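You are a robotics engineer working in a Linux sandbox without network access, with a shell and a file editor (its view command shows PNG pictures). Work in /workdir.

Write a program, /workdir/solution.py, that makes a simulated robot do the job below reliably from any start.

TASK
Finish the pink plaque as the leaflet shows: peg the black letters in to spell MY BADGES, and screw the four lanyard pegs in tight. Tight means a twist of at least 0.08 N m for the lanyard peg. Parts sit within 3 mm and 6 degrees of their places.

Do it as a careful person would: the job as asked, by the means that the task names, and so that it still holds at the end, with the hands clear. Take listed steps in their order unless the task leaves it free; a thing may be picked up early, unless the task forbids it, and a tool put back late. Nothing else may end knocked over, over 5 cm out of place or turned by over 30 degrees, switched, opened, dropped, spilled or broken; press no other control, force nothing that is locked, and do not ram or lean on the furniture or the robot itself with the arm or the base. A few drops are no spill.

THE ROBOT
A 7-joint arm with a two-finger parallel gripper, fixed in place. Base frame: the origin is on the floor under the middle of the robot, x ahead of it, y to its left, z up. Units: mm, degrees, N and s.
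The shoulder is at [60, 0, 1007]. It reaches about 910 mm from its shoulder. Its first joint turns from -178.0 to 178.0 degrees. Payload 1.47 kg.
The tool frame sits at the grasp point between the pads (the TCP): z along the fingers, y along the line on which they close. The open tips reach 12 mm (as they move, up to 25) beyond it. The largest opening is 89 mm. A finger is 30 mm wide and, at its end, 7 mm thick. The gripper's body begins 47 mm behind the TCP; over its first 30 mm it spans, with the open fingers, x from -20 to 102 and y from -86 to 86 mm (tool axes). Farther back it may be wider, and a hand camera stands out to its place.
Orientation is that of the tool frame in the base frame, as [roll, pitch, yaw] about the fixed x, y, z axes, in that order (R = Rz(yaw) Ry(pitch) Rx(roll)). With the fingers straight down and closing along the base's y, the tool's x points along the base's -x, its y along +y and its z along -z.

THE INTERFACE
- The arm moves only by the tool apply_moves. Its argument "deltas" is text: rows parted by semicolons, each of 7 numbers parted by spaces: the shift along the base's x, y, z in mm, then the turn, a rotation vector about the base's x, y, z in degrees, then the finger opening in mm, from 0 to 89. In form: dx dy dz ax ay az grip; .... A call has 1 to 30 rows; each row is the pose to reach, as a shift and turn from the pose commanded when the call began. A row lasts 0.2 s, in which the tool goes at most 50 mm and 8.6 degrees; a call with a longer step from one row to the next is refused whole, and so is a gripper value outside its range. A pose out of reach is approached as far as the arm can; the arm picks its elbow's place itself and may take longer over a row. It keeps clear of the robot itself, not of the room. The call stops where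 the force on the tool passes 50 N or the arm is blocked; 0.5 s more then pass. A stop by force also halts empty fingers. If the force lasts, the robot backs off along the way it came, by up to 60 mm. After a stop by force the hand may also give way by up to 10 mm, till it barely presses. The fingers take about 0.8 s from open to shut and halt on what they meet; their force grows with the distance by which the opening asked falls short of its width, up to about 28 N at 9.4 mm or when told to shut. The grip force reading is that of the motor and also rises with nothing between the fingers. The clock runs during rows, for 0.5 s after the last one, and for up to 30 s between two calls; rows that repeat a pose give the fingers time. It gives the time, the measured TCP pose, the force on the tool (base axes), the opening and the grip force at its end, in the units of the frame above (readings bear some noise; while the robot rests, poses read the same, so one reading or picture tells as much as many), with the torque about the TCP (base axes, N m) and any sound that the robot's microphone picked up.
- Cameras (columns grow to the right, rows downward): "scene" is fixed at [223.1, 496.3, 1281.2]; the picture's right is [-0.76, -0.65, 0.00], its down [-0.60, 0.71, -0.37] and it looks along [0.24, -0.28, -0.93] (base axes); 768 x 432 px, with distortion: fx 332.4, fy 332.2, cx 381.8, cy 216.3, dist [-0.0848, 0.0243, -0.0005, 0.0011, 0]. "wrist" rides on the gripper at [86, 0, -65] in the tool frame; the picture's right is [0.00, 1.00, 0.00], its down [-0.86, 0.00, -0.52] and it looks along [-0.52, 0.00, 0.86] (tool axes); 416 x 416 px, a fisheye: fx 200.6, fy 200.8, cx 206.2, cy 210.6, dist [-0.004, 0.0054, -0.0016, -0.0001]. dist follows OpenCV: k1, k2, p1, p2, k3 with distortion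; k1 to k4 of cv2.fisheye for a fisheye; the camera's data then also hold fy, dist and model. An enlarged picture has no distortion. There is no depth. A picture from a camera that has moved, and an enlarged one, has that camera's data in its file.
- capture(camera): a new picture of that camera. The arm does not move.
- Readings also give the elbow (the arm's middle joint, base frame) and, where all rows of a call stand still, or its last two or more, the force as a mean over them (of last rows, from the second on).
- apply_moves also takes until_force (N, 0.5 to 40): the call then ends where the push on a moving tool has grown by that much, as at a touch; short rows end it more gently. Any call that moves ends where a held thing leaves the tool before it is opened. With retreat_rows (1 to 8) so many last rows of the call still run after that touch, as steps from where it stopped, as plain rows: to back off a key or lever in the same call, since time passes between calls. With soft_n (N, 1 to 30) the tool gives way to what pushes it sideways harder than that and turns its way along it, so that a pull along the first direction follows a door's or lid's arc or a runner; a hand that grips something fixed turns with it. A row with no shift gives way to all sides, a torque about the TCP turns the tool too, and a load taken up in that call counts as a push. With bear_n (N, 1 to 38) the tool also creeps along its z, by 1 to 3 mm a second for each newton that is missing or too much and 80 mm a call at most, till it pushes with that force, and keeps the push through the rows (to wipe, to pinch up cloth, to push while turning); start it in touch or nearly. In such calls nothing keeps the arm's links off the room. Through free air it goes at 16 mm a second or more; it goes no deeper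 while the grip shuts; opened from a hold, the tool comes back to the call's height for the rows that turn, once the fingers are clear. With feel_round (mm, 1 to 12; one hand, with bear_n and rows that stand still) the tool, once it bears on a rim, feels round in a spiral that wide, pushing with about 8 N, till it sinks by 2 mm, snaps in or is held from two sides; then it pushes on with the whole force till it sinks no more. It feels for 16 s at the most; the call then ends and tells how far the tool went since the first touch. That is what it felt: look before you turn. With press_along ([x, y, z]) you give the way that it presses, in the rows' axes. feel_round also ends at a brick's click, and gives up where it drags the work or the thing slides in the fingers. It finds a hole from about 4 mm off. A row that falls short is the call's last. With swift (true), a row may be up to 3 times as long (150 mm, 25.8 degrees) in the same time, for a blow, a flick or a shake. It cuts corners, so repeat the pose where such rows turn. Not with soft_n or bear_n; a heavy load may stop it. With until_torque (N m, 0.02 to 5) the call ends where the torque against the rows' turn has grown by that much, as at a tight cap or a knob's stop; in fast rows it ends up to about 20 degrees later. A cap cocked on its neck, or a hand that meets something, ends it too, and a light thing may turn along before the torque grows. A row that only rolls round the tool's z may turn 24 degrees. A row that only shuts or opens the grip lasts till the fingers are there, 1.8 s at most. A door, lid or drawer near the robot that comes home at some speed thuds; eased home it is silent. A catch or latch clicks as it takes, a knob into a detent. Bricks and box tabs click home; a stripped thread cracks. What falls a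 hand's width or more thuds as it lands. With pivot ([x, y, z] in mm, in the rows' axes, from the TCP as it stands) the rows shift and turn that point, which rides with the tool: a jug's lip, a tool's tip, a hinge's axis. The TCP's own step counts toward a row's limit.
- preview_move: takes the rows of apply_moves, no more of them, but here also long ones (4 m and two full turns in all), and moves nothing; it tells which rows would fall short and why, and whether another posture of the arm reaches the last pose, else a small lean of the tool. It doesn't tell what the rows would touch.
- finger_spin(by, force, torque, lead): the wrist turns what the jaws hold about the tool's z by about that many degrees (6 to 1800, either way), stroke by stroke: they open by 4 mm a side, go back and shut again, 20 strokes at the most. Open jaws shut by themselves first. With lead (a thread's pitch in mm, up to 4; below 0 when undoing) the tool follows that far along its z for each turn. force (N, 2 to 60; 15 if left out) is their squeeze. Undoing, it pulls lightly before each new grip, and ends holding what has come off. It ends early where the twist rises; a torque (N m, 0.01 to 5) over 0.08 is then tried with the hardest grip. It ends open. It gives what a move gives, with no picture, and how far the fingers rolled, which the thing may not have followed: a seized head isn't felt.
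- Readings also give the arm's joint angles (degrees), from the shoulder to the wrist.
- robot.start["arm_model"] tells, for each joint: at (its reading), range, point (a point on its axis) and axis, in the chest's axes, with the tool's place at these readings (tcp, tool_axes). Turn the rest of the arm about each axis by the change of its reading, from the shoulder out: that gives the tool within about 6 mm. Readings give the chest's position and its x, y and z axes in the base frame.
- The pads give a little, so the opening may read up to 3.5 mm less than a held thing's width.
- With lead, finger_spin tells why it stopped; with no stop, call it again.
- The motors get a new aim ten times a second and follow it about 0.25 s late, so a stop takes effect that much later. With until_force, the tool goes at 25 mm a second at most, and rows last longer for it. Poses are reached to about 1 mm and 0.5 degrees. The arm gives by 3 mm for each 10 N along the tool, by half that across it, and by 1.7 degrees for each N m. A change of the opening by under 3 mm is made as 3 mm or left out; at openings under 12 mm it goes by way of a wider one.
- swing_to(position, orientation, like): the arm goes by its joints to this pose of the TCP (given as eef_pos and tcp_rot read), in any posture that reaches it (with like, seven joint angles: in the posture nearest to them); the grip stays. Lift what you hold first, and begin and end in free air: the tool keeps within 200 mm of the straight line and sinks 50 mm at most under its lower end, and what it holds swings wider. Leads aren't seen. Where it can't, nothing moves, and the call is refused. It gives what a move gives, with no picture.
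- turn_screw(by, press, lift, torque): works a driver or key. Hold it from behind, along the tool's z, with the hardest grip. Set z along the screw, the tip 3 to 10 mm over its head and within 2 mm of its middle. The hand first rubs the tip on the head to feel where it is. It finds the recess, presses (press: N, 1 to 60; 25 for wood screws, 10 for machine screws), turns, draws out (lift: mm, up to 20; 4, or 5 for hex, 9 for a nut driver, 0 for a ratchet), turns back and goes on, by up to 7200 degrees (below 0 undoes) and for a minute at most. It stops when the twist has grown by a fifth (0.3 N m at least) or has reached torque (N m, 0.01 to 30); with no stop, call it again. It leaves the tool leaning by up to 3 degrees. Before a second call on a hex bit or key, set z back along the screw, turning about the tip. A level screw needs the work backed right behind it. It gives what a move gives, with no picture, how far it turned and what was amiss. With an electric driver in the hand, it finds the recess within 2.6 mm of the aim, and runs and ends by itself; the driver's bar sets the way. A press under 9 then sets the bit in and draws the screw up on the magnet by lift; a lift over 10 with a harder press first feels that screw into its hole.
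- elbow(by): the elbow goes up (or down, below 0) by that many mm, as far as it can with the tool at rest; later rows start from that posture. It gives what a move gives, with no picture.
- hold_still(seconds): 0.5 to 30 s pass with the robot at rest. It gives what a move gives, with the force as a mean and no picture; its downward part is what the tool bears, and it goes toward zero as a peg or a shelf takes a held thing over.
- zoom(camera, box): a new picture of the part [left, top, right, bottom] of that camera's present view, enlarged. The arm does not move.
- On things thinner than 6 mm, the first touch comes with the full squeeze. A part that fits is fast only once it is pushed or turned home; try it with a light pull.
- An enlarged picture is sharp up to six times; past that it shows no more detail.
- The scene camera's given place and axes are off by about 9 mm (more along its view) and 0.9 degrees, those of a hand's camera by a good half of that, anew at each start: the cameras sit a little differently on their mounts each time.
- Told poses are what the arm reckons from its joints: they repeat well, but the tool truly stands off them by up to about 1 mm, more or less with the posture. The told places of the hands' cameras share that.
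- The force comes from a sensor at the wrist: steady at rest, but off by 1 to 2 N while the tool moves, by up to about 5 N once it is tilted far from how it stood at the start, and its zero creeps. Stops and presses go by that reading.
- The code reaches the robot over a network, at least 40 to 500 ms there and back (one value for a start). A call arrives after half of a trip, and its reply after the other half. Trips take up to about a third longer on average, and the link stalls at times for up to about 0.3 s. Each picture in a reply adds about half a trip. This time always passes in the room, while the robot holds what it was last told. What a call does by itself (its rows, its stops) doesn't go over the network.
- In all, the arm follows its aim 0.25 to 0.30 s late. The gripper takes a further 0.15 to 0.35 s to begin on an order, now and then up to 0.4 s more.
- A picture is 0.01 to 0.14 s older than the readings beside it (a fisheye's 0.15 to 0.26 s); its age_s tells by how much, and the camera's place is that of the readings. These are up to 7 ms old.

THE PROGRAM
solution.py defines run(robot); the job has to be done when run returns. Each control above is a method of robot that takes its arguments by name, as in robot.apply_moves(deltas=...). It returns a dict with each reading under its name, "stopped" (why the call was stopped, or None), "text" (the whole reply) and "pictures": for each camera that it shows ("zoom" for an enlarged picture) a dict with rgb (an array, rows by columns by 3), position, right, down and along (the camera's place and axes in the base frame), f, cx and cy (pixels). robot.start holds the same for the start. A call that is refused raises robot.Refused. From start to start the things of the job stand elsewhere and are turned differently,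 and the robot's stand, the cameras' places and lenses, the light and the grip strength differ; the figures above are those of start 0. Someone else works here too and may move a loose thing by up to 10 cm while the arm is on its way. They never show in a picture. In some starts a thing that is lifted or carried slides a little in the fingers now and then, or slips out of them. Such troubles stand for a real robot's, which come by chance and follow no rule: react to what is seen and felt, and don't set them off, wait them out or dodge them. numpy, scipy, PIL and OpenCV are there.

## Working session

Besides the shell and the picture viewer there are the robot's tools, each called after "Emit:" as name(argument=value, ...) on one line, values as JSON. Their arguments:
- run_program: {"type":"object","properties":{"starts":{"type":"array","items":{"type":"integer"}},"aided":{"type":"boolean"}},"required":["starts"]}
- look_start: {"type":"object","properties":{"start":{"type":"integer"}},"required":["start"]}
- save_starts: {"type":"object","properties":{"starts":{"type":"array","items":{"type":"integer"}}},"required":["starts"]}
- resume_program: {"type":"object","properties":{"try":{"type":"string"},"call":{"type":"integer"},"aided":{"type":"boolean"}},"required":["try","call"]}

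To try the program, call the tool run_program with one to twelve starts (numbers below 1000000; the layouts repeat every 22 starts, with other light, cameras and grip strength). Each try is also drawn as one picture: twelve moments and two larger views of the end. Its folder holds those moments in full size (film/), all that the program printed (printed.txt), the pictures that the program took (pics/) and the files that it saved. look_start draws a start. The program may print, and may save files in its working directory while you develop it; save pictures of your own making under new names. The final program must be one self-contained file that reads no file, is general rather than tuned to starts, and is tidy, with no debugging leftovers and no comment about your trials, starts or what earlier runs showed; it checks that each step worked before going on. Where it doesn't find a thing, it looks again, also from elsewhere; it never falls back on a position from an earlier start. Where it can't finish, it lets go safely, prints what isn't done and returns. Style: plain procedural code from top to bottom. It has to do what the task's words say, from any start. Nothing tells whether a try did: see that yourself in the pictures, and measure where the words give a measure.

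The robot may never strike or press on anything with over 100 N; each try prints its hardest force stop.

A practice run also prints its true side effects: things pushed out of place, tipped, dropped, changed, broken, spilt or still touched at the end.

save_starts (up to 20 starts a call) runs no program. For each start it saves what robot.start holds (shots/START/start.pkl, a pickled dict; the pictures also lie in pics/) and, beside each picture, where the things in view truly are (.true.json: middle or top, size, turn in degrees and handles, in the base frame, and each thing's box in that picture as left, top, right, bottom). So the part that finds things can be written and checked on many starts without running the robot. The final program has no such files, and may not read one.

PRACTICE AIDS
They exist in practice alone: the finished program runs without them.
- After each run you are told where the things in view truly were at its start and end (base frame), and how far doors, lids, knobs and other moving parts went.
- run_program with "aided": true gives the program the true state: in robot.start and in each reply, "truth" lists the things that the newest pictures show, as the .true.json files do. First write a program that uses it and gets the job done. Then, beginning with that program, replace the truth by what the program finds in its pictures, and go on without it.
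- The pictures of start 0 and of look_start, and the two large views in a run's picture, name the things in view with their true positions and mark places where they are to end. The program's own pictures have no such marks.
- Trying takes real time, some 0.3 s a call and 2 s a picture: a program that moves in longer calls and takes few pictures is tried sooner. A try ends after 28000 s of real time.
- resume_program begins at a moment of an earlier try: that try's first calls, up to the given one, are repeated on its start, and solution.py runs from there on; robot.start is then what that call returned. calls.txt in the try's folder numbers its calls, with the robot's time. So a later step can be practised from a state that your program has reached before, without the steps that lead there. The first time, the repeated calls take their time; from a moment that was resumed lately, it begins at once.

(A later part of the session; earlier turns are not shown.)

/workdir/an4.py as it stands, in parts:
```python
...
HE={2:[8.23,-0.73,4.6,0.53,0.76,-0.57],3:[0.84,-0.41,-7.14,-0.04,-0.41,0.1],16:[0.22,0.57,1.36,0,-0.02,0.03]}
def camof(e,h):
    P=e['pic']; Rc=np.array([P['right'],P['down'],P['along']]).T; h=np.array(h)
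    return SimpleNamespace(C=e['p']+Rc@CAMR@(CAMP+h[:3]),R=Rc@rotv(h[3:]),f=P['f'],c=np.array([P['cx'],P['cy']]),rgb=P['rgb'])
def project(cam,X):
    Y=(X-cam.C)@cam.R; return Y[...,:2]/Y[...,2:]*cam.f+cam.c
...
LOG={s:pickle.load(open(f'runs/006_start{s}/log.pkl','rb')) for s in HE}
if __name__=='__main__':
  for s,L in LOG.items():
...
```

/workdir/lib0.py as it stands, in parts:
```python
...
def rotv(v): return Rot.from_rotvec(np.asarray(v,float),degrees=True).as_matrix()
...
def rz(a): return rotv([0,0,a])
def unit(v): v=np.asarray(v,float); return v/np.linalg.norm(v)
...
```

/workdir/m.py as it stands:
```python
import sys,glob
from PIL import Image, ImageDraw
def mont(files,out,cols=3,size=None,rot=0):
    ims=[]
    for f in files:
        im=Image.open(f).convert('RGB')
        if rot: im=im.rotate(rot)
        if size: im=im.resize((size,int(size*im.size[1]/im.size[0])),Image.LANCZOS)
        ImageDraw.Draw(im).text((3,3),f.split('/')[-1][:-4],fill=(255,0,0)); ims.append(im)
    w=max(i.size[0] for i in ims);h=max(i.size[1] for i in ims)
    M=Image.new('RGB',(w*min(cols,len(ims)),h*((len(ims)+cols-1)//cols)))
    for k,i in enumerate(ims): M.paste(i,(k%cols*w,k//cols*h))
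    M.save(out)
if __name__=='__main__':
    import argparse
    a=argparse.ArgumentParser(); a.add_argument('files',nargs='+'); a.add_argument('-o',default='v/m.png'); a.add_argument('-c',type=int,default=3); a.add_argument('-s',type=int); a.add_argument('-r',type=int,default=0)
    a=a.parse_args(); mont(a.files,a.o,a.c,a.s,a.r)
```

View /workdir/v/m.png

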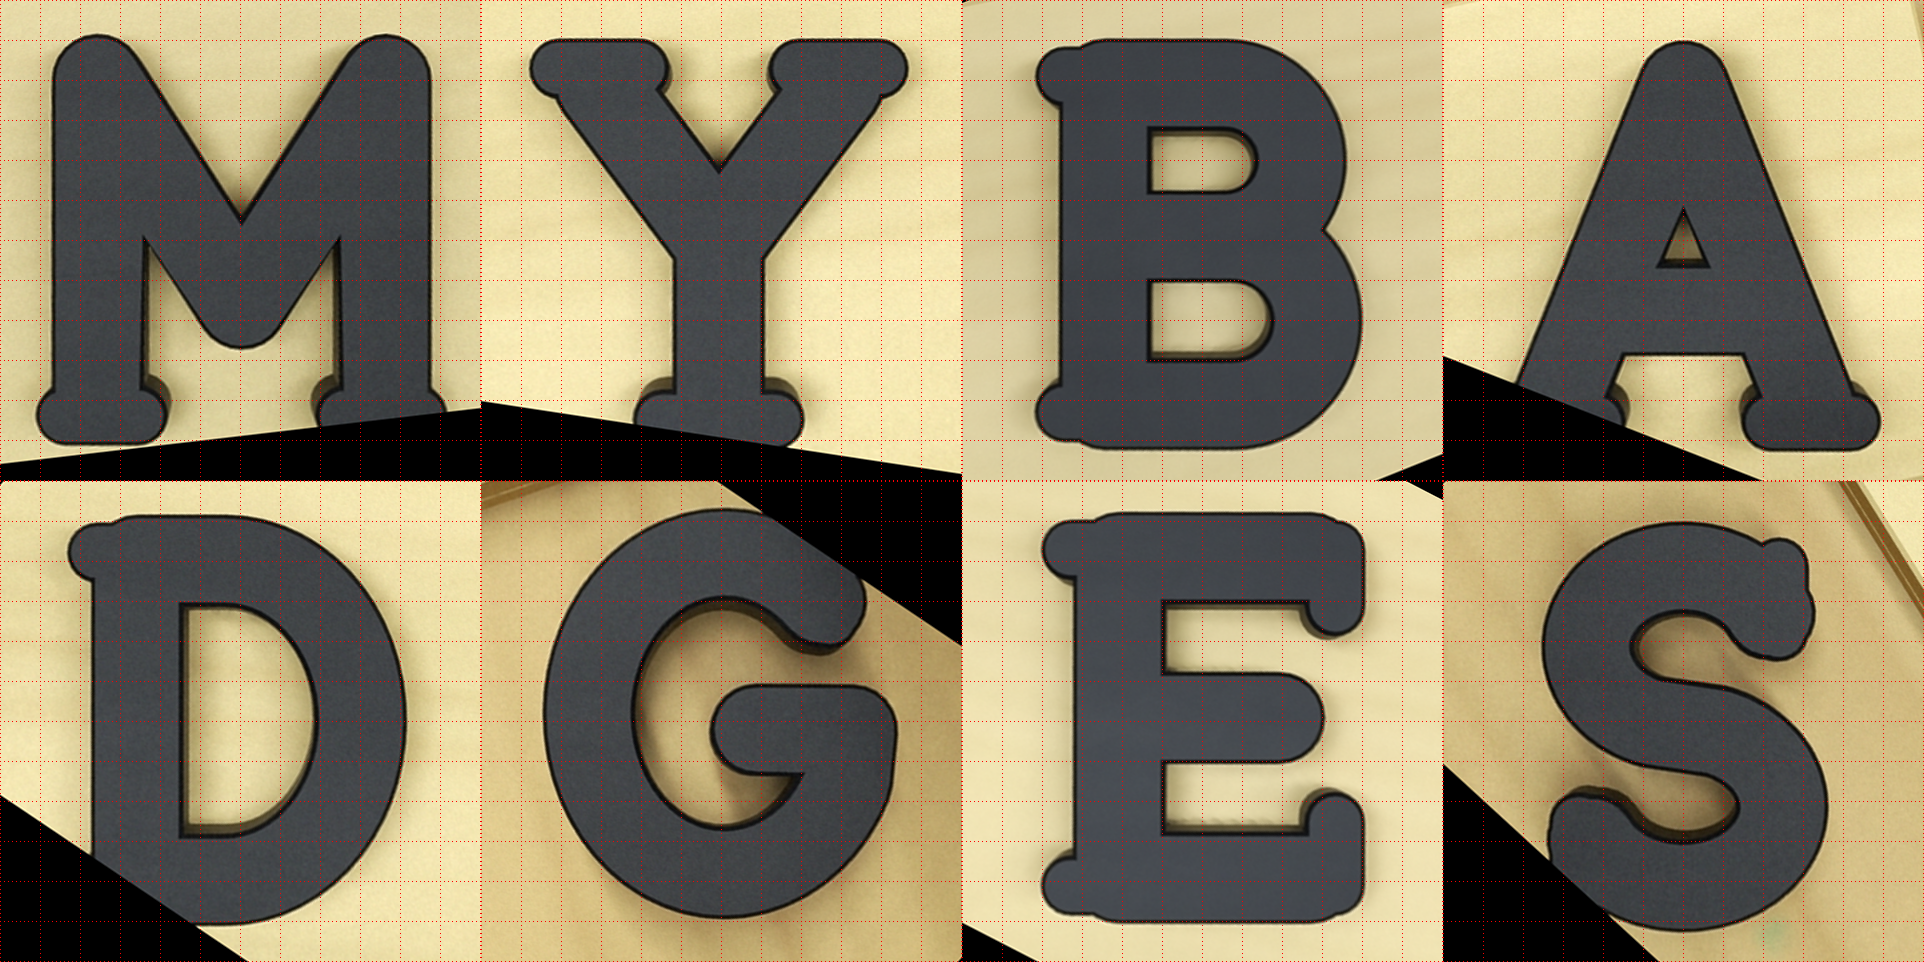

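```bash
cd /workdir; cat > an5.py <<'E'
from an4 import *
from scipy.optimize import least_squares
def arc(cx,cy,rx,ry,a0,a1):
    a=np.radians(np.linspace(a0,a1,25)); return [(cx+rx*np.cos(t),cy+ry*np.sin(t)) for t in a]
# shape functions: params -> (main polylines, serif polylines)
SH={
'm':(lambda p:([[(-18,-20),(-18,20),(0,p[0]),(18,20),(18,-20)]],[[(p[1],-22),(p[2],-22)],[(-p[1],-22),(-p[2],-22)]]),[-8,-22,-13],(0,0)),
'y':(lambda p:([[(-p[0],20),(0,p[1]),(p[0],20)],[(0,p[1]),(0,-20)]],[[(-p[2],22),(-p[3],22)],[(p[2],22),(p[3],22)],[(-p[4],-22),(p[4],-22)]]),[15,0,20,10,7],(0,0)),
'b':(lambda p:([[(0,20),(0,-20)],[(0,20)]+arc(p[0],(20+p[2])/2,p[1],(20-p[2])/2,90,-90)+[(0,p[2])],[(0,p[2])]+arc(p[3],(p[2]-20)/2,p[4],(20+p[2])/2,90,-90)+[(0,-20)]],[[(p[5],p[6]),(0,p[6])],[(p[5],-p[6]),(0,-p[6])]]),[15,9.5,1,16,10.5,-5,21],(-12.2,-0.5)),
'a':(lambda p:([[(-p[0],-20),(0,20),(p[0],-20)],[(-9,p[1]),(9,p[1])]],[[(-p[2],-22),(-p[3],-22)],[(p[2],-22),(p[3],-22)]]),[16,-8,21,11],(0,-0.7)),
'd':(lambda p:([[(0,20),(0,-20)],[(0,20)]+arc(p[0],0,p[1],20,90,-90)+[(0,-20)]],[[(p[2],p[3]),(0,p[3])],[(p[2],-p[3]),(0,-p[3])]]),[11,17,-5,21],(-13,0)),
'g':(lambda p:([arc(0,0,p[0],20,p[1],p[2])+[(p[3],p[4]),(p[5],p[4])]],[]),[17,45,335,16,-2,4],(0.3,1)),
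'e':(lambda p:([[(p[0],20),(0,20),(0,-20),(p[0],-20)],[(0,0),(p[1],0)]],[[(p[2],p[3]),(0,p[3])],[(p[2],-p[3]),(0,-p[3])],[(p[4],p[3]),(p[4],p[5])],[(p[4],-p[3]),(p[4],-p[5])]]),[24,20,-5,21,27,14],(-15.3,0.4)),
's':(lambda p:([arc(0,p[0],p[1],20-p[0],p[2],p[3])+arc(0,-p[4],p[5],20-p[4],p[6],p[7])],[[(p[8],p[9]),(p[8],p[10])],[(p[11],p[12]),(p[11],p[13])]]),[10,12,25,262,10,12.5,82,-155,12,19,11,-13,-19,-11],(0,-0.7)),
}
def segs(sh):
    out=[]
    for lines,r in zip(sh,(5.5,3.5)):
        for l in lines:
            l=np.array(l,float); out+=[(*a,*b,r) for a,b in zip(l[:-1],l[1:])]
    return np.array(out)
def sdf(sg,P):
    a=sg[:,:2];d=sg[:,2:4]-a; w=P[...,None,:]-a
    t=np.clip((w*d).sum(-1)/((d*d).sum(-1)+1e-9),0,1)
    return (np.linalg.norm(w-t[...,None]*d,axis=-1)-sg[:,4]).min(-1)
def edges(cam):
    im=cam.rgb.astype(np.float32); F=cv2.GaussianBlur(im[...,0]-0.7*im[...,1:].min(2),(0,0),1.0)
    Y=im@np.array([.3,.59,.11],np.float32); m=(F<38).astype(np.uint8)
    cs,_=cv2.findContours(m,cv2.RETR_LIST,cv2.CHAIN_APPROX_NONE)
    P=np.vstack([c[:,0] for c in cs if len(c)>30]).astype(float)[::3]; P=P[(P.min(1)>8)&(P.max(1)<407)]
    G=cv2.GaussianBlur(m.astype(np.float32),(0,0),2); gy,gx=np.gradient(G); n=-np.c_[gx[P[:,1].astype(int),P[:,0].astype(int)],gy[P[:,1].astype(int),P[:,0].astype(int)]]; n/=np.linalg.norm(n,axis=1)[:,None]+1e-9
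    s=np.arange(-5,5.01,.25); Q=P[:,None]+s[:,None]*n[:,None]; pr=ni.map_coordinates(Y,[Q[...,1],Q[...,0]],order=3)
    g=np.gradient(pr,axis=1); k=np.clip(g.argmax(1),6,len(s)-7); idx=k[:,None]+np.arange(-6,7); gg=np.take_along_axis(g,idx,1); gg=np.clip(gg-0.3*gg.max(1,keepdims=True),0,None)
    off=(gg*s[idx]).sum(1)/(gg.sum(1)+1e-9); ok=g.max(1)>6
    return (P+off[:,None]*n)[ok]
def ray_res(sg,C,D,bev,dr,T=12,bb=0):
    zs=np.r_[0,-bev,np.linspace(-bev,-T+bb,4)[1:],-T]; ex=np.r_[bev,0,0,0,0,bb]
    X=C[:2]+((zs[None]-C[2])/D[:,2:])[...,None]*D[:,None,:2]
    return (sdf(sg,X)+ex).min(1)-dr
if __name__=='__main__':
  FIT={}
  for name in sys.argv[1]:
    fn,p0,off=SH[name]; V=[];inst=[]
    for s,L in LOG.items():
        E=[e for e in L if e['name']==name and 'thing' in e]
        if not E: continue
        th=E[0]['thing']; inst.append((np.array(th['centre'])+[0,0,10]+rz(th['yaw'])@[*off,0],th['yaw']))
        for e in E:
            cam=camof(e,HE[s]); uv=edges(cam); D=np.c_[(uv-cam.c)/cam.f,np.ones(len(uv))]@cam.R.T
            R=rz(inst[-1][1]); r=ray_res(segs(fn(p0)),(cam.C-inst[-1][0])@R,D@R,0.6,0); V.append((len(inst)-1,cam.C,D[np.abs(r)<2][::2]))
    n=len(p0); m=sum(len(v[2]) for v in V)
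    def vres(x,k,sg):
        i,C,D=V[k]; ip=x[n+3+6*i:][:6]; vp=x[n+3+6*len(inst)+3*k:][:3]
        R=rotv([ip[4],ip[5],0])@rz(inst[i][1]+ip[3]); return ray_res(sg,(C+vp-inst[i][0]-ip[:3])@R,D@R,x[n],x[n+1],12,x[n+2])/0.03
    x=np.r_[p0,0.6,0,0.1,np.zeros(6*len(inst)+3*len(V))]; pri=np.r_[np.full(n+3,0.05),np.tile([0,0,1/.3,0,1/.1,1/.1],len(inst)),np.full(3*len(V),1/.2)]; x0=x.copy()
    for it in range(10):
        sg=segs(fn(x[:n])); rs=[vres(x,k,sg) for k in range(len(V))]; r=np.concatenate(rs); st=np.cumsum([0]+[len(a) for a in rs]); J=np.zeros((m,len(x)))
        for j in range(len(x)):
            y=x.copy(); y[j]+=1e-3; sg=segs(fn(y[:n]))
            for k in range(len(V)):
                if j<n+3 or (j-n-3)//6==V[k][0] or (j>=n+3+6*len(inst) and (j-n-3-6*len(inst))//3==k): J[st[k]:st[k+1],j]=(vres(y,k,sg)-rs[k])/1e-3
        c=max(2,20/2**it); w=1/np.sqrt(1+(r/c)**2)*0.5
        x+=np.linalg.lstsq(np.vstack([J*w[:,None],np.diag(pri)]),-np.r_[r*w,(x-x0)*pri],rcond=None)[0]
    print(name,len(V),'p',np.round(x[:n],2).tolist(),'bev,dr,bb',np.round(x[n:n+3],3),'med',np.round(np.percentile(np.abs(r),[50,90,97])*.03,3)); print(np.round(x[n+3:n+3+6*len(inst)].reshape(-1,6),2).tolist(),flush=True)
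    pickle.dump((x,inst),open(f'fit_{name}.pkl','wb'))
E
(OMP_NUM_THREADS=1 python3 an5.py myaeg > o1.txt 2>&1 &  OMP_NUM_THREADS=1 python3 an5.py dbs > o2.txt 2>&1; wait); cat o1.txt o2.txt
```

```text
m 15 p [-7.97, -21.98, -13.02] bev,dr,bb [0.645 0.298 0.542] med [0.015 0.063 0.215]
[[0.04, 0.11, -0.42, -0.02, 0.06, -0.04], [-0.17, 0.18, -0.35, -0.24, -0.0, 0.09], [0.32, -0.44, -0.39, 0.04, -0.06, 0.01]]
y 5 p [15.0, -0.01, 19.98, 10.02, 6.98] bev,dr,bb [0.777 0.297 0.425] med [0.015 0.072 0.292]
[[-0.62, 0.06, -0.39, -0.04, 0.07, -0.02]]
a 15 p [16.01, -8.01, 20.98, 11.01] bev,dr,bb [0.766 0.296 0.462] med [0.014 0.057 0.21 ]
[[0.14, 0.26, -0.26, -0.03, 0.1, -0.02], [0.25, 0.64, -0.36, -0.08, 0.0, 0.04], [0.44, 0.68, -0.4, 0.04, -0.04, 0.02]]
e 10 p [25.81, 21.93, -4.07, 21.0, 26.21, 14.24] bev,dr,bb [0.857 0.295 0.366] med [0.017 0.638 1.149]
[[2.49, -1.58, -0.08, -0.07, -0.01, 0.05], [1.8, -1.96, -0.01, 0.02, 0.01, -0.0]]
g 13 p [16.99, 44.89, 334.65, 15.95, -2.0, 4.04] bev,dr,bb [0.776 0.287 0.49 ] med [0.031 0.1   1.157]
[[-0.09, 0.03, -0.04, -0.44, 0.13, 0.01], [-1.54, 0.52, 0.06, -0.13, 0.06, 0.08], [-0.79, -0.91, -0.09, -0.46, -0.04, 0.07]]
d 5 p [11.01, 16.99, -4.98, 20.99] bev,dr,bb [0.68  0.29  0.487] med [0.017 0.046 0.14 ]
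[[0.12, 0.1, -0.43, -0.05, 0.08, -0.01]]
b 5 p [15.03, 9.49, 1.0, 15.99, 10.53, -4.96, 21.01] bev,dr,bb [0.794 0.285 0.416] med [0.012 0.04  0.124]
[[0.13, -0.13, -0.14, -0.08, 0.01, 0.06]]
s 13 p [10.0, 12.0, 25.22, 261.5, 10.01, 12.49, 80.29, -154.83, 12.0, 19.97, 12.0, -13.01, -19.97, -12.0] bev,dr,bb [0.773 0.297 0.462] med [0.019 0.06  0.195]
[[-0.03, 0.03, -0.27, -0.08, 0.05, -0.01], [0.14, 0.01, -0.13, 0.44, -0.03, 0.06], [0.15, 1.08, 0.13, 0.07, -0.02, -0.0]]
```

```bash
cd /workdir; python3 - <<'E'
s=open('an5.py').read()
s=s.replace("[24,20,-5,21,27,14],(-15.3,0.4)","[24,19.5,-6,21,26.5,14],(-10,0.4)")
s=s.replace("[17,45,335,16,-2,4],(0.3,1)","[17,45,335,16,-2,4],(0.0,0.5)")
s=s.replace("[np.abs(r)<2]","[np.abs(r)<3]")
s+='''    if len(sys.argv)>2:
        sg=segs(fn(x[:n])); im=np.full((700,700,3),255,np.uint8)
        g=np.arange(700); X,Y=np.meshgrid((g-350)/10+5*(name in 'edb'),(350-g)/10); im[sdf(sg,np.stack([X,Y],-1))<0.3]=200
        for k,(i,C,D) in enumerate(V):
            ip=x[n+3+6*i:][:6]; R=rotv([ip[4],ip[5],0])@rz(inst[i][1]+ip[3]); C=(C-inst[i][0]-ip[:3])@R; D=D@R
            zs=np.linspace(-.8,-11.5,8); P=C[:2]+((zs[None]-C[2])/D[:,2:])[...,None]*D[:,None,:2]; d=sdf(sg,P); P=P[np.arange(len(P)),d.argmin(1)]; d=d.min(1)-.3
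            for p,dd in zip(P,d): cv2.circle(im,(int(350+10*(p[0]-5*(name in 'edb'))),int(350-10*p[1])),1,(0,0,255) if abs(dd)>.15 else (0,150,0),-1)
        cv2.imwrite(f'v/f{name}.png',im)
'''
open('an5.py','w').write(s)
E
(OMP_NUM_THREADS=1 python3 an5.py e 1 > o1.txt 2>&1 &  OMP_NUM_THREADS=1 python3 an5.py g 1 > o2.txt 2>&1; wait); cat o1.txt o2.txt; python3 m.py v/fe.png v/fg.png -s 600
```

```text
e 10 p [23.96, 19.99, -5.97, 21.0, 27.02, 14.0] bev,dr,bb [0.64  0.293 0.576] med [0.017 0.136 0.79 ]
[[-0.35, 0.27, -0.25, -0.06, 0.01, 0.08], [-1.03, -0.07, -0.2, 0.04, 0.01, 0.04]]
g 13 p [17.0, 44.69, 334.63, 15.95, -2.0, 4.04] bev,dr,bb [0.792 0.286 0.472] med [0.031 0.135 1.529]
[[-0.14, -0.55, -0.04, -0.42, 0.12, -0.0], [-1.18, 0.06, 0.07, -0.14, 0.06, 0.08], [-0.2, -1.01, -0.06, -0.48, -0.03, 0.07]]
```

View /workdir/v/m.png

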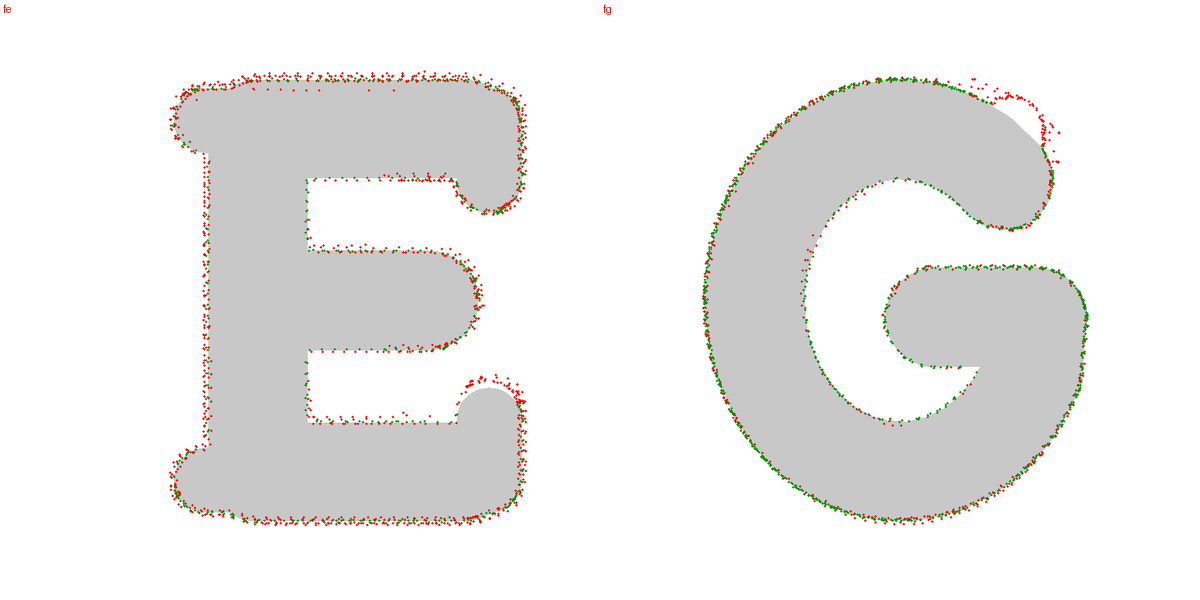

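```bash
cd /workdir; python3 - <<'E'
s=open('an5.py').read()
s=s.replace("(p[4],-p[5])]]),[24,19.5,-6,21,26.5,14]","(p[4],-p[6])]]),[24,20,-6,21,27,14,13]")
s=s.replace("(p[5],p[4])]],[]),[17,45,335,16,-2,4]","(p[5],p[4])]],[[(p[6],p[7]),(p[6],12)]]),[17,45,335,16,-2,4,13,20]")
s=s.replace("C=(C-inst[i][0]-ip[:3])@R; D=D@R","C=(C+x[n+3+6*len(inst)+3*k:][:3]-inst[i][0]-ip[:3])@R; D=D@R")
open('an5.py','w').write(s)
E
(OMP_NUM_THREADS=1 python3 an5.py emyag 1 > o1.txt 2>&1 &  OMP_NUM_THREADS=1 python3 an5.py dbs 1 > o2.txt 2>&1; wait); grep -h bev o1.txt o2.txt; python3 m.py v/f{m,y,b,a,d,g,e,s}.png -s 450 -c 4
```

```text
e 10 p [23.96, 19.99, -5.97, 21.0, 27.01, 14.02, 13.02] bev,dr,bb [0.635 0.292 0.575] med [0.015 0.077 0.203]
m 15 p [-7.97, -21.98, -13.02] bev,dr,bb [0.644 0.298 0.543] med [0.015 0.066 0.233]
y 5 p [15.0, -0.01, 19.98, 10.02, 6.98] bev,dr,bb [0.777 0.297 0.425] med [0.015 0.072 0.292]
a 15 p [16.01, -8.01, 20.98, 11.02] bev,dr,bb [0.77  0.296 0.459] med [0.014 0.058 0.213]
g 13 p [16.99, 45.14, 334.7, 15.96, -1.99, 4.05, 12.97, 19.95] bev,dr,bb [0.774 0.289 0.495] med [0.027 0.07  0.128]
d 5 p [11.01, 16.99, -4.98, 20.99] bev,dr,bb [0.68  0.29  0.487] med [0.017 0.046 0.14 ]
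b 5 p [15.03, 9.49, 1.0, 15.99, 10.53, -4.96, 21.01] bev,dr,bb [0.794 0.285 0.416] med [0.012 0.04  0.124]
s 13 p [10.0, 12.0, 25.25, 261.57, 10.01, 12.49, 79.7, -154.81, 12.0, 19.97, 12.0, -13.0, -19.98, -12.0] bev,dr,bb [0.778 0.298 0.458] med [0.019 0.061 0.22 ]
```

View /workdir/v/m.png

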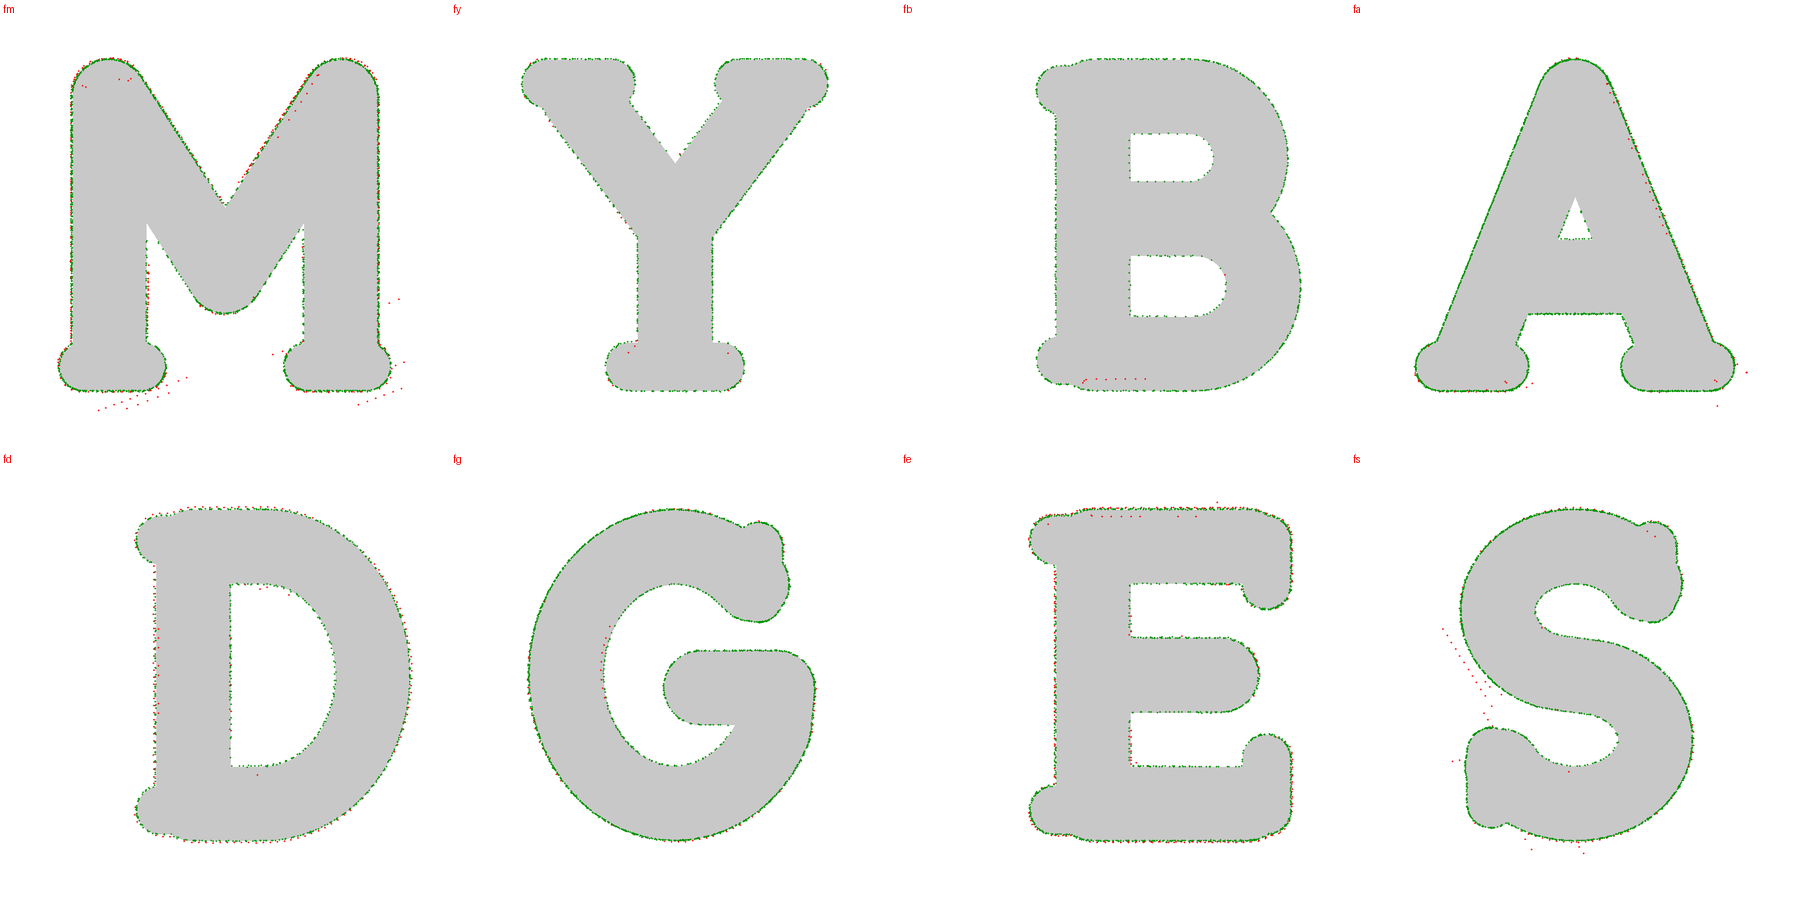

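```bash
cd /workdir; cat > an6.py <<'E'
from an4 import *
from PIL import Image
ST={2:([377,267,756],-45),3:([466,277,756],-44.3),16:([377,337,756],-45)}
rows=[]
for s,L in LOG.items():
    o,yaw=ST[s]; x,y=np.meshgrid(np.arange(-310,430,.5),np.arange(55,-55,-.5)); X=np.stack([x,y,0*x],-1)@rz(yaw).T+o; M=np.zeros(x.shape+(3,),np.uint8); H=[]
    for e in L:
        if e['name']!='strip': continue
        cam=camof(e,HE[s]); uv=project(cam,X).astype(np.float32); im=cv2.remap(cam.rgb,uv[...,0],uv[...,1],cv2.INTER_LINEAR); m=(uv.min(-1)>1)&(uv.max(-1)<414); M[m]=im[m]
        g=im[...,0].astype(np.float32); bg=cv2.medianBlur(im[...,0],41).astype(np.float32); lab,n=ni.label((g<0.8*bg)&m)
        for i in range(1,n+1):
            k=lab==i
            if 100<k.sum()<260 and np.ptp(x[k])<10 and np.ptp(y[k])<10: H.append((x[k].mean(),y[k].mean(),np.sqrt(k.sum()/np.pi)))
    print(s,np.round(sorted(H),1).tolist()); rows.append(M)
    for nm in 'mybades':
        x,inst=pickle.load(open(f'fit_{nm}.pkl','rb')); ss=[q for q in LOG if any(e['name']==nm and 'thing' in e for e in LOG[q])]
        if s not in ss: continue
        i=ss.index(s); ip=x[len(x)-6*len(inst)-3*sum(e['name']==nm and 'thing' in e for q in LOG for e in LOG[q])+6*i:][:6]
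        if inst[i][0][2]<765: continue
        PG=dict(m=[(-18,12),(18,-12)],y=[(-12,16),(0,-16)],b=[(0,14),(0,-14)],a=[(-14,-15),(0,17)],d=[(0,-14),(28,0)],e=[(0,16),(20,-20)],s=[(0,20),(0,-20)])[nm]
        print('  ',nm,np.round([(rz(-yaw)@(inst[i][0]+ip[:3]+rz(inst[i][1]+ip[3])@[*p,0]-o))[:2] for p in PG],1).tolist())
P=[e['pic']['rgb'] for s in (3,2) for e in LOG[s] if e['name']=='peg']; print(len(P))
Image.fromarray(np.vstack(rows)).save('v/m.png')
Image.fromarray(np.vstack([np.hstack(P[:5]),np.hstack(P[5:10])])).resize((1600,640)).save('v/m2.png')
E
python3 an6.py
```

```text
2 [[-271.4, -3.1, 6.9], [-240.6, -0.2, 7.0], [-191.7, 15.9, 7.0], [-113.4, 19.2, 6.9], [-113.1, 19.0, 5.7], [-104.6, -19.5, 6.7], [-103.9, -19.5, 6.9], [250.1, -0.5, 6.4], [344.0, 25.2, 6.4], [344.1, -25.2, 6.2], [394.5, -24.9, 7.5], [394.5, 24.9, 7.6]]
   m [[-52.8, 13.2], [-19.5, -14.4]]
   y [[100.8, 17.5], [107.0, -16.1]]
   a [[238.7, -11.9], [259.6, 16.2]]
   d [[170.5, -16.0], [196.6, 1.3]]
3 [[-271.9, -3.5, 6.9], [-241.1, -0.5, 6.9], [-113.9, 19.1, 6.8], [-104.3, -19.7, 6.9], [-104.2, -19.7, 6.3], [-53.1, 13.7, 6.7], [-20.4, -14.1, 5.8], [100.7, 18.2, 6.6], [100.9, 18.1, 6.7], [107.0, -15.4, 6.6], [107.3, -15.4, 6.8], [196.6, 2.4, 6.7], [250.2, 0.5, 6.4], [258.8, 1.0, 5.7], [336.0, -29.4, 7.6], [336.1, 20.5, 6.2], [336.2, -29.7, 7.2]]
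   b [[-192.2, 15.8], [-197.9, -11.6]]
   a [[238.6, -10.5], [259.3, 17.6]]
   e [[21.9, 13.6], [48.5, -17.8]]
16 [[-271.7, -3.0, 6.8], [-240.9, -0.1, 7.0], [-197.8, -11.2, 7.1], [-191.8, 16.2, 7.0], [100.7, 17.3, 6.8], [101.4, 17.7, 5.9], [106.9, -16.1, 6.6], [107.6, -16.1, 5.9], [250.2, -0.4, 6.4], [316.4, -27.9, 6.2], [337.5, -14.8, 6.3], [338.1, -14.5, 6.1], [340.9, 35.8, 6.4], [388.9, -16.9, 7.4], [391.5, 33.0, 7.5]]
   m [[-52.9, 13.7], [-19.6, -13.9]]
   a [[238.6, -11.4], [259.5, 16.7]]
   e [[21.7, 13.4], [48.2, -18.1]]
   s [[-114.2, 19.6], [-104.5, -19.2]]
20
```

View /workdir/v/m.png

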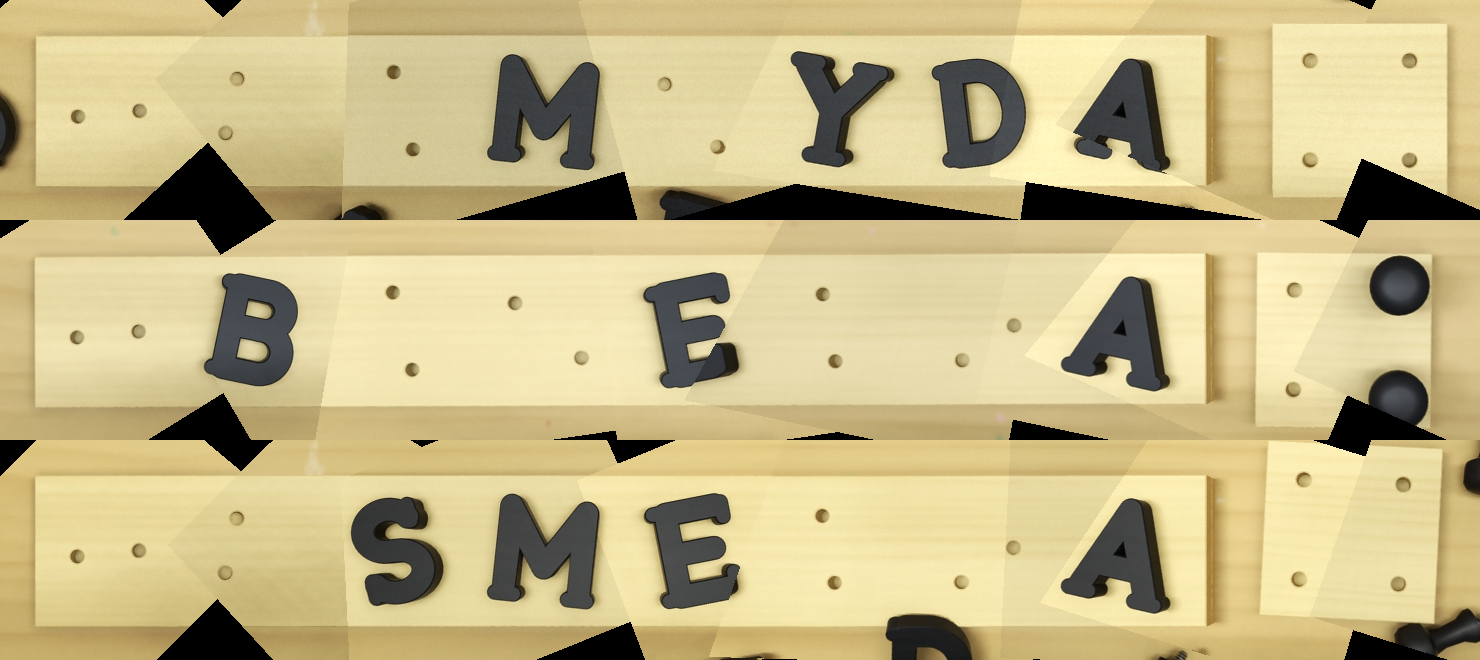

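View /workdir/v/m2.png

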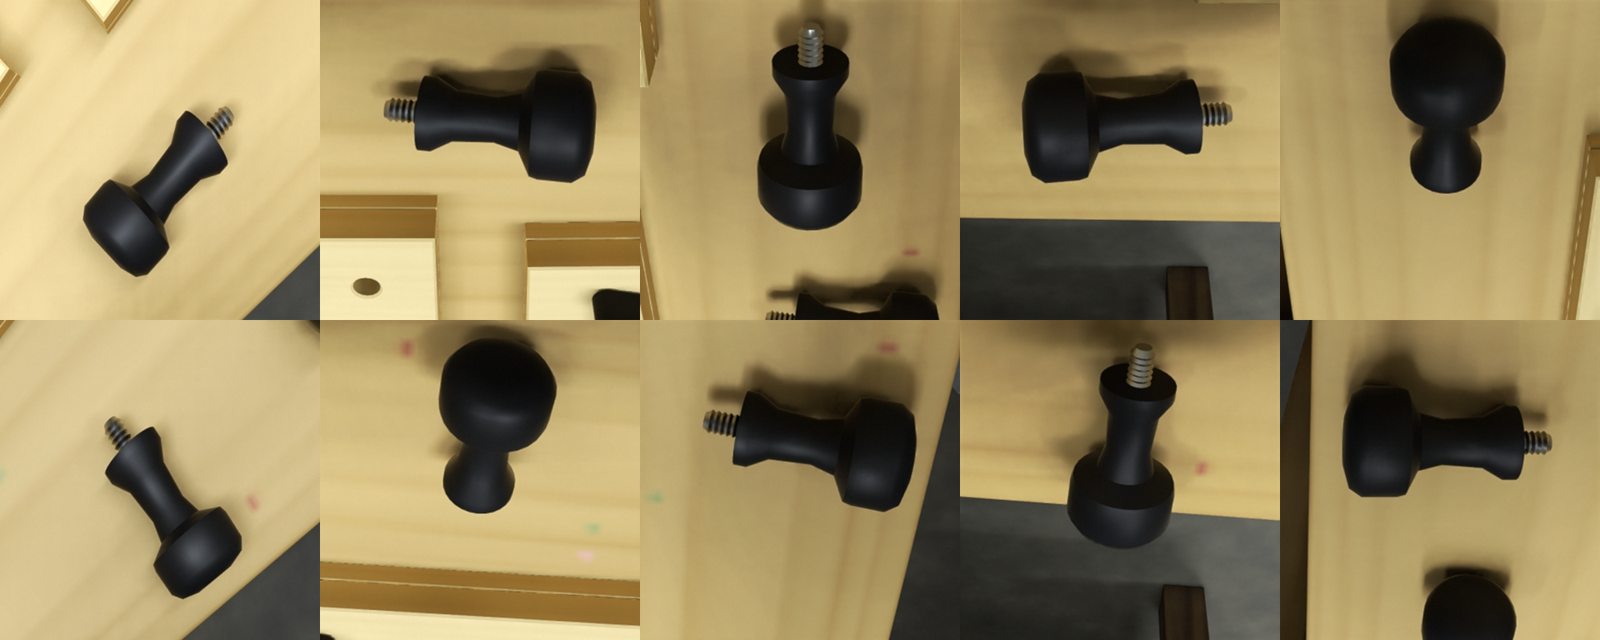

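```bash
cd /workdir; cat > an7.py <<'E'
from an5 import *
PR=np.array([(0,9),(3,9),(8,6.5),(20,6),(24.5,7),(25.5,10),(29,13),(37,13),(40.5,9.5),(42,4)],float)
def sd(pr,h,r):
    Pp=np.vstack([[pr[0,0],0],pr,[pr[-1,0],0]]); a=Pp[:-1]; d=Pp[1:]-a; w=np.stack([h,r],-1)[...,None,:]-a
    t=np.clip((w*d).sum(-1)/(d*d).sum(-1),0,1); dist=np.linalg.norm(w-t[...,None]*d,axis=-1).min(-1)
    ins=(h>pr[0,0])&(h<pr[-1,0])&(r<np.interp(h,pr[:,0],pr[:,1])); return np.where(ins,-dist,dist)
def rres(pr,o,ax,C,D):
    D=D/np.linalg.norm(D,axis=1)[:,None]; t0=(o+21*ax-C)@D.T
    def f(t):
        X=C+t[...,None]*D[:,None]-o; h=X@ax; return sd(pr,h,np.linalg.norm(X-h[...,None]*ax,axis=-1))
    t=t0[:,None]+np.linspace(-24,24,33); v=f(t)
    for w in (1.5,.3,.06):
        t=t[np.arange(len(t)),v.argmin(1)][:,None]+np.linspace(-w,w,9); v=f(t)
    return v.min(1)
V=[];inst=[]
for s in (2,3):
    E=[e for e in LOG[s] if e['name']=='peg']
    for c in sorted({tuple(e['thing']['centre']) for e in E}):
        EE=[e for e in E if tuple(e['thing']['centre'])==c]; 
        if len(EE)<5: continue
        cams=[camof(e,HE[s]) for e in EE]; Ds=[np.c_[(edges(cam)-cam.c)/cam.f,np.ones(len(edges(cam)))]@cam.R.T for cam in cams]
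        best=None
        for az in range(0,360,5):
            ax=rz(az)@[np.cos(.14),0,np.sin(.14)]; o=np.array(c)-17*ax; sc=np.minimum(np.abs(rres(PR,o,ax,cams[0].C,Ds[0][::5])),3).mean()
            if best is None or sc<best[0]: best=(sc,az,o,ax)
        print(c,EE[0]['thing']['yaw'],best[:2]); inst.append(best[1:3])
        for cam,D in zip(cams,Ds): V.append((len(inst)-1,cam.C,D[np.abs(rres(PR,best[2],best[3],cam.C,D))<2.5][::3]))
n=PR.size; x=np.r_[PR.ravel(),np.zeros(5*len(inst)+3*len(V))]; x0=x.copy(); pri=np.r_[100,np.full(n-1,.3),np.zeros(5*len(inst)),np.full(3*len(V),5)]
def vres(x,k):
    i,C,D=V[k]; ip=x[n+5*i:][:5]; e=np.radians(8+ip[4]); return rres(x[:n].reshape(-1,2),inst[i][1]+ip[:3],rz(inst[i][0]+ip[3])@[np.cos(e),0,np.sin(e)],C+x[n+5*len(inst)+3*k:][:3],D)/.03
for it in range(10):
    rs=[vres(x,k) for k in range(len(V))]; r=np.concatenate(rs); st=np.cumsum([0]+[len(a) for a in rs]); J=np.zeros((len(r),len(x)))
    for j in range(len(x)):
        y=x.copy(); y[j]+=2e-2
        for k in range(len(V)):
            if j<n or (j-n)//5==V[k][0] or (j>=n+5*len(inst) and (j-n-5*len(inst))//3==k): J[st[k]:st[k+1],j]=(vres(y,k)-rs[k])/2e-2
    c=max(2,30/2**it); w=.5/np.sqrt(1+(r/c)**2); x+=np.linalg.lstsq(np.vstack([J*w[:,None],np.diag(pri)]),-np.r_[r*w,(x-x0)*pri],rcond=None)[0]
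print(np.round(x[:n].reshape(-1,2),2).tolist(),np.percentile(np.abs(r),[50,90,97])*.03); print(np.round(x[n:n+5*len(inst)].reshape(-1,5),2))
# side view
i,C,D=V[6]; ip=x[n+5*i:][:5]; e=np.radians(8+ip[4]); ax=rz(inst[i][0]+ip[3])@[np.cos(e),0,np.sin(e)]; o=inst[i][1]+ip[:3]
best=None
for s in (2,3):
  for e in LOG[s]:
    cam=camof(e,HE[s])
    if np.allclose(cam.C,C): best=cam
w=unit(np.cross(ax,C-o)); h,r=np.meshgrid(np.arange(-12,46,.05),np.arange(15,-15,-.05)); uv=project(best,o+h[...,None]*ax+r[...,None]*w).astype(np.float32); im=cv2.remap(best.rgb,uv[...,0],uv[...,1],cv2.INTER_CUBIC)
im=(255*(im/255.)**.6).astype(np.uint8)
cv2.polylines(im,[np.int32(np.c_[(x[:n:2]+12)*20,(15-x[1:n:2])*20])],False,(255,0,0))
for k in range(0,1160,40): im[295:305,k]=(0,255,0)
cv2.imwrite('v/m.png',im[...,::-1])
E
time python3 an7.py
```

```text
(410.0, 119.0, 751.0) -157.0 (np.float64(1.2591157801250705), 315)
(699.0, 51.0, 751.0) -107.0 (np.float64(0.8972770969150059), 150)
(558.0, 53.0, 751.0) 43.0 (np.float64(1.1041519205545407), 225)
(624.0, 5.0, 751.0) -95.0 (np.float64(0.9759183606328353), 135)
[[0.0, 8.93], [3.03, 8.93], [7.99, 6.15], [18.05, 5.45], [24.02, 6.96], [27.03, 12.46], [28.25, 12.88], [36.91, 12.97], [39.97, 10.96], [41.46, 5.95]] [0.01669191 0.16203849 2.12999249]
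[[ 0.41 -1.16 -0.01  1.2  -0.26]
 [-1.11  0.6   0.1   1.07 -0.18]
 [ 0.05 -0.78  0.02 -1.63 -0.2 ]
 [-0.88  0.14 -0.07 -0.18 -0.2 ]]
real	0m15.415s
user	0m16.448s
sys	0m0.186s
```

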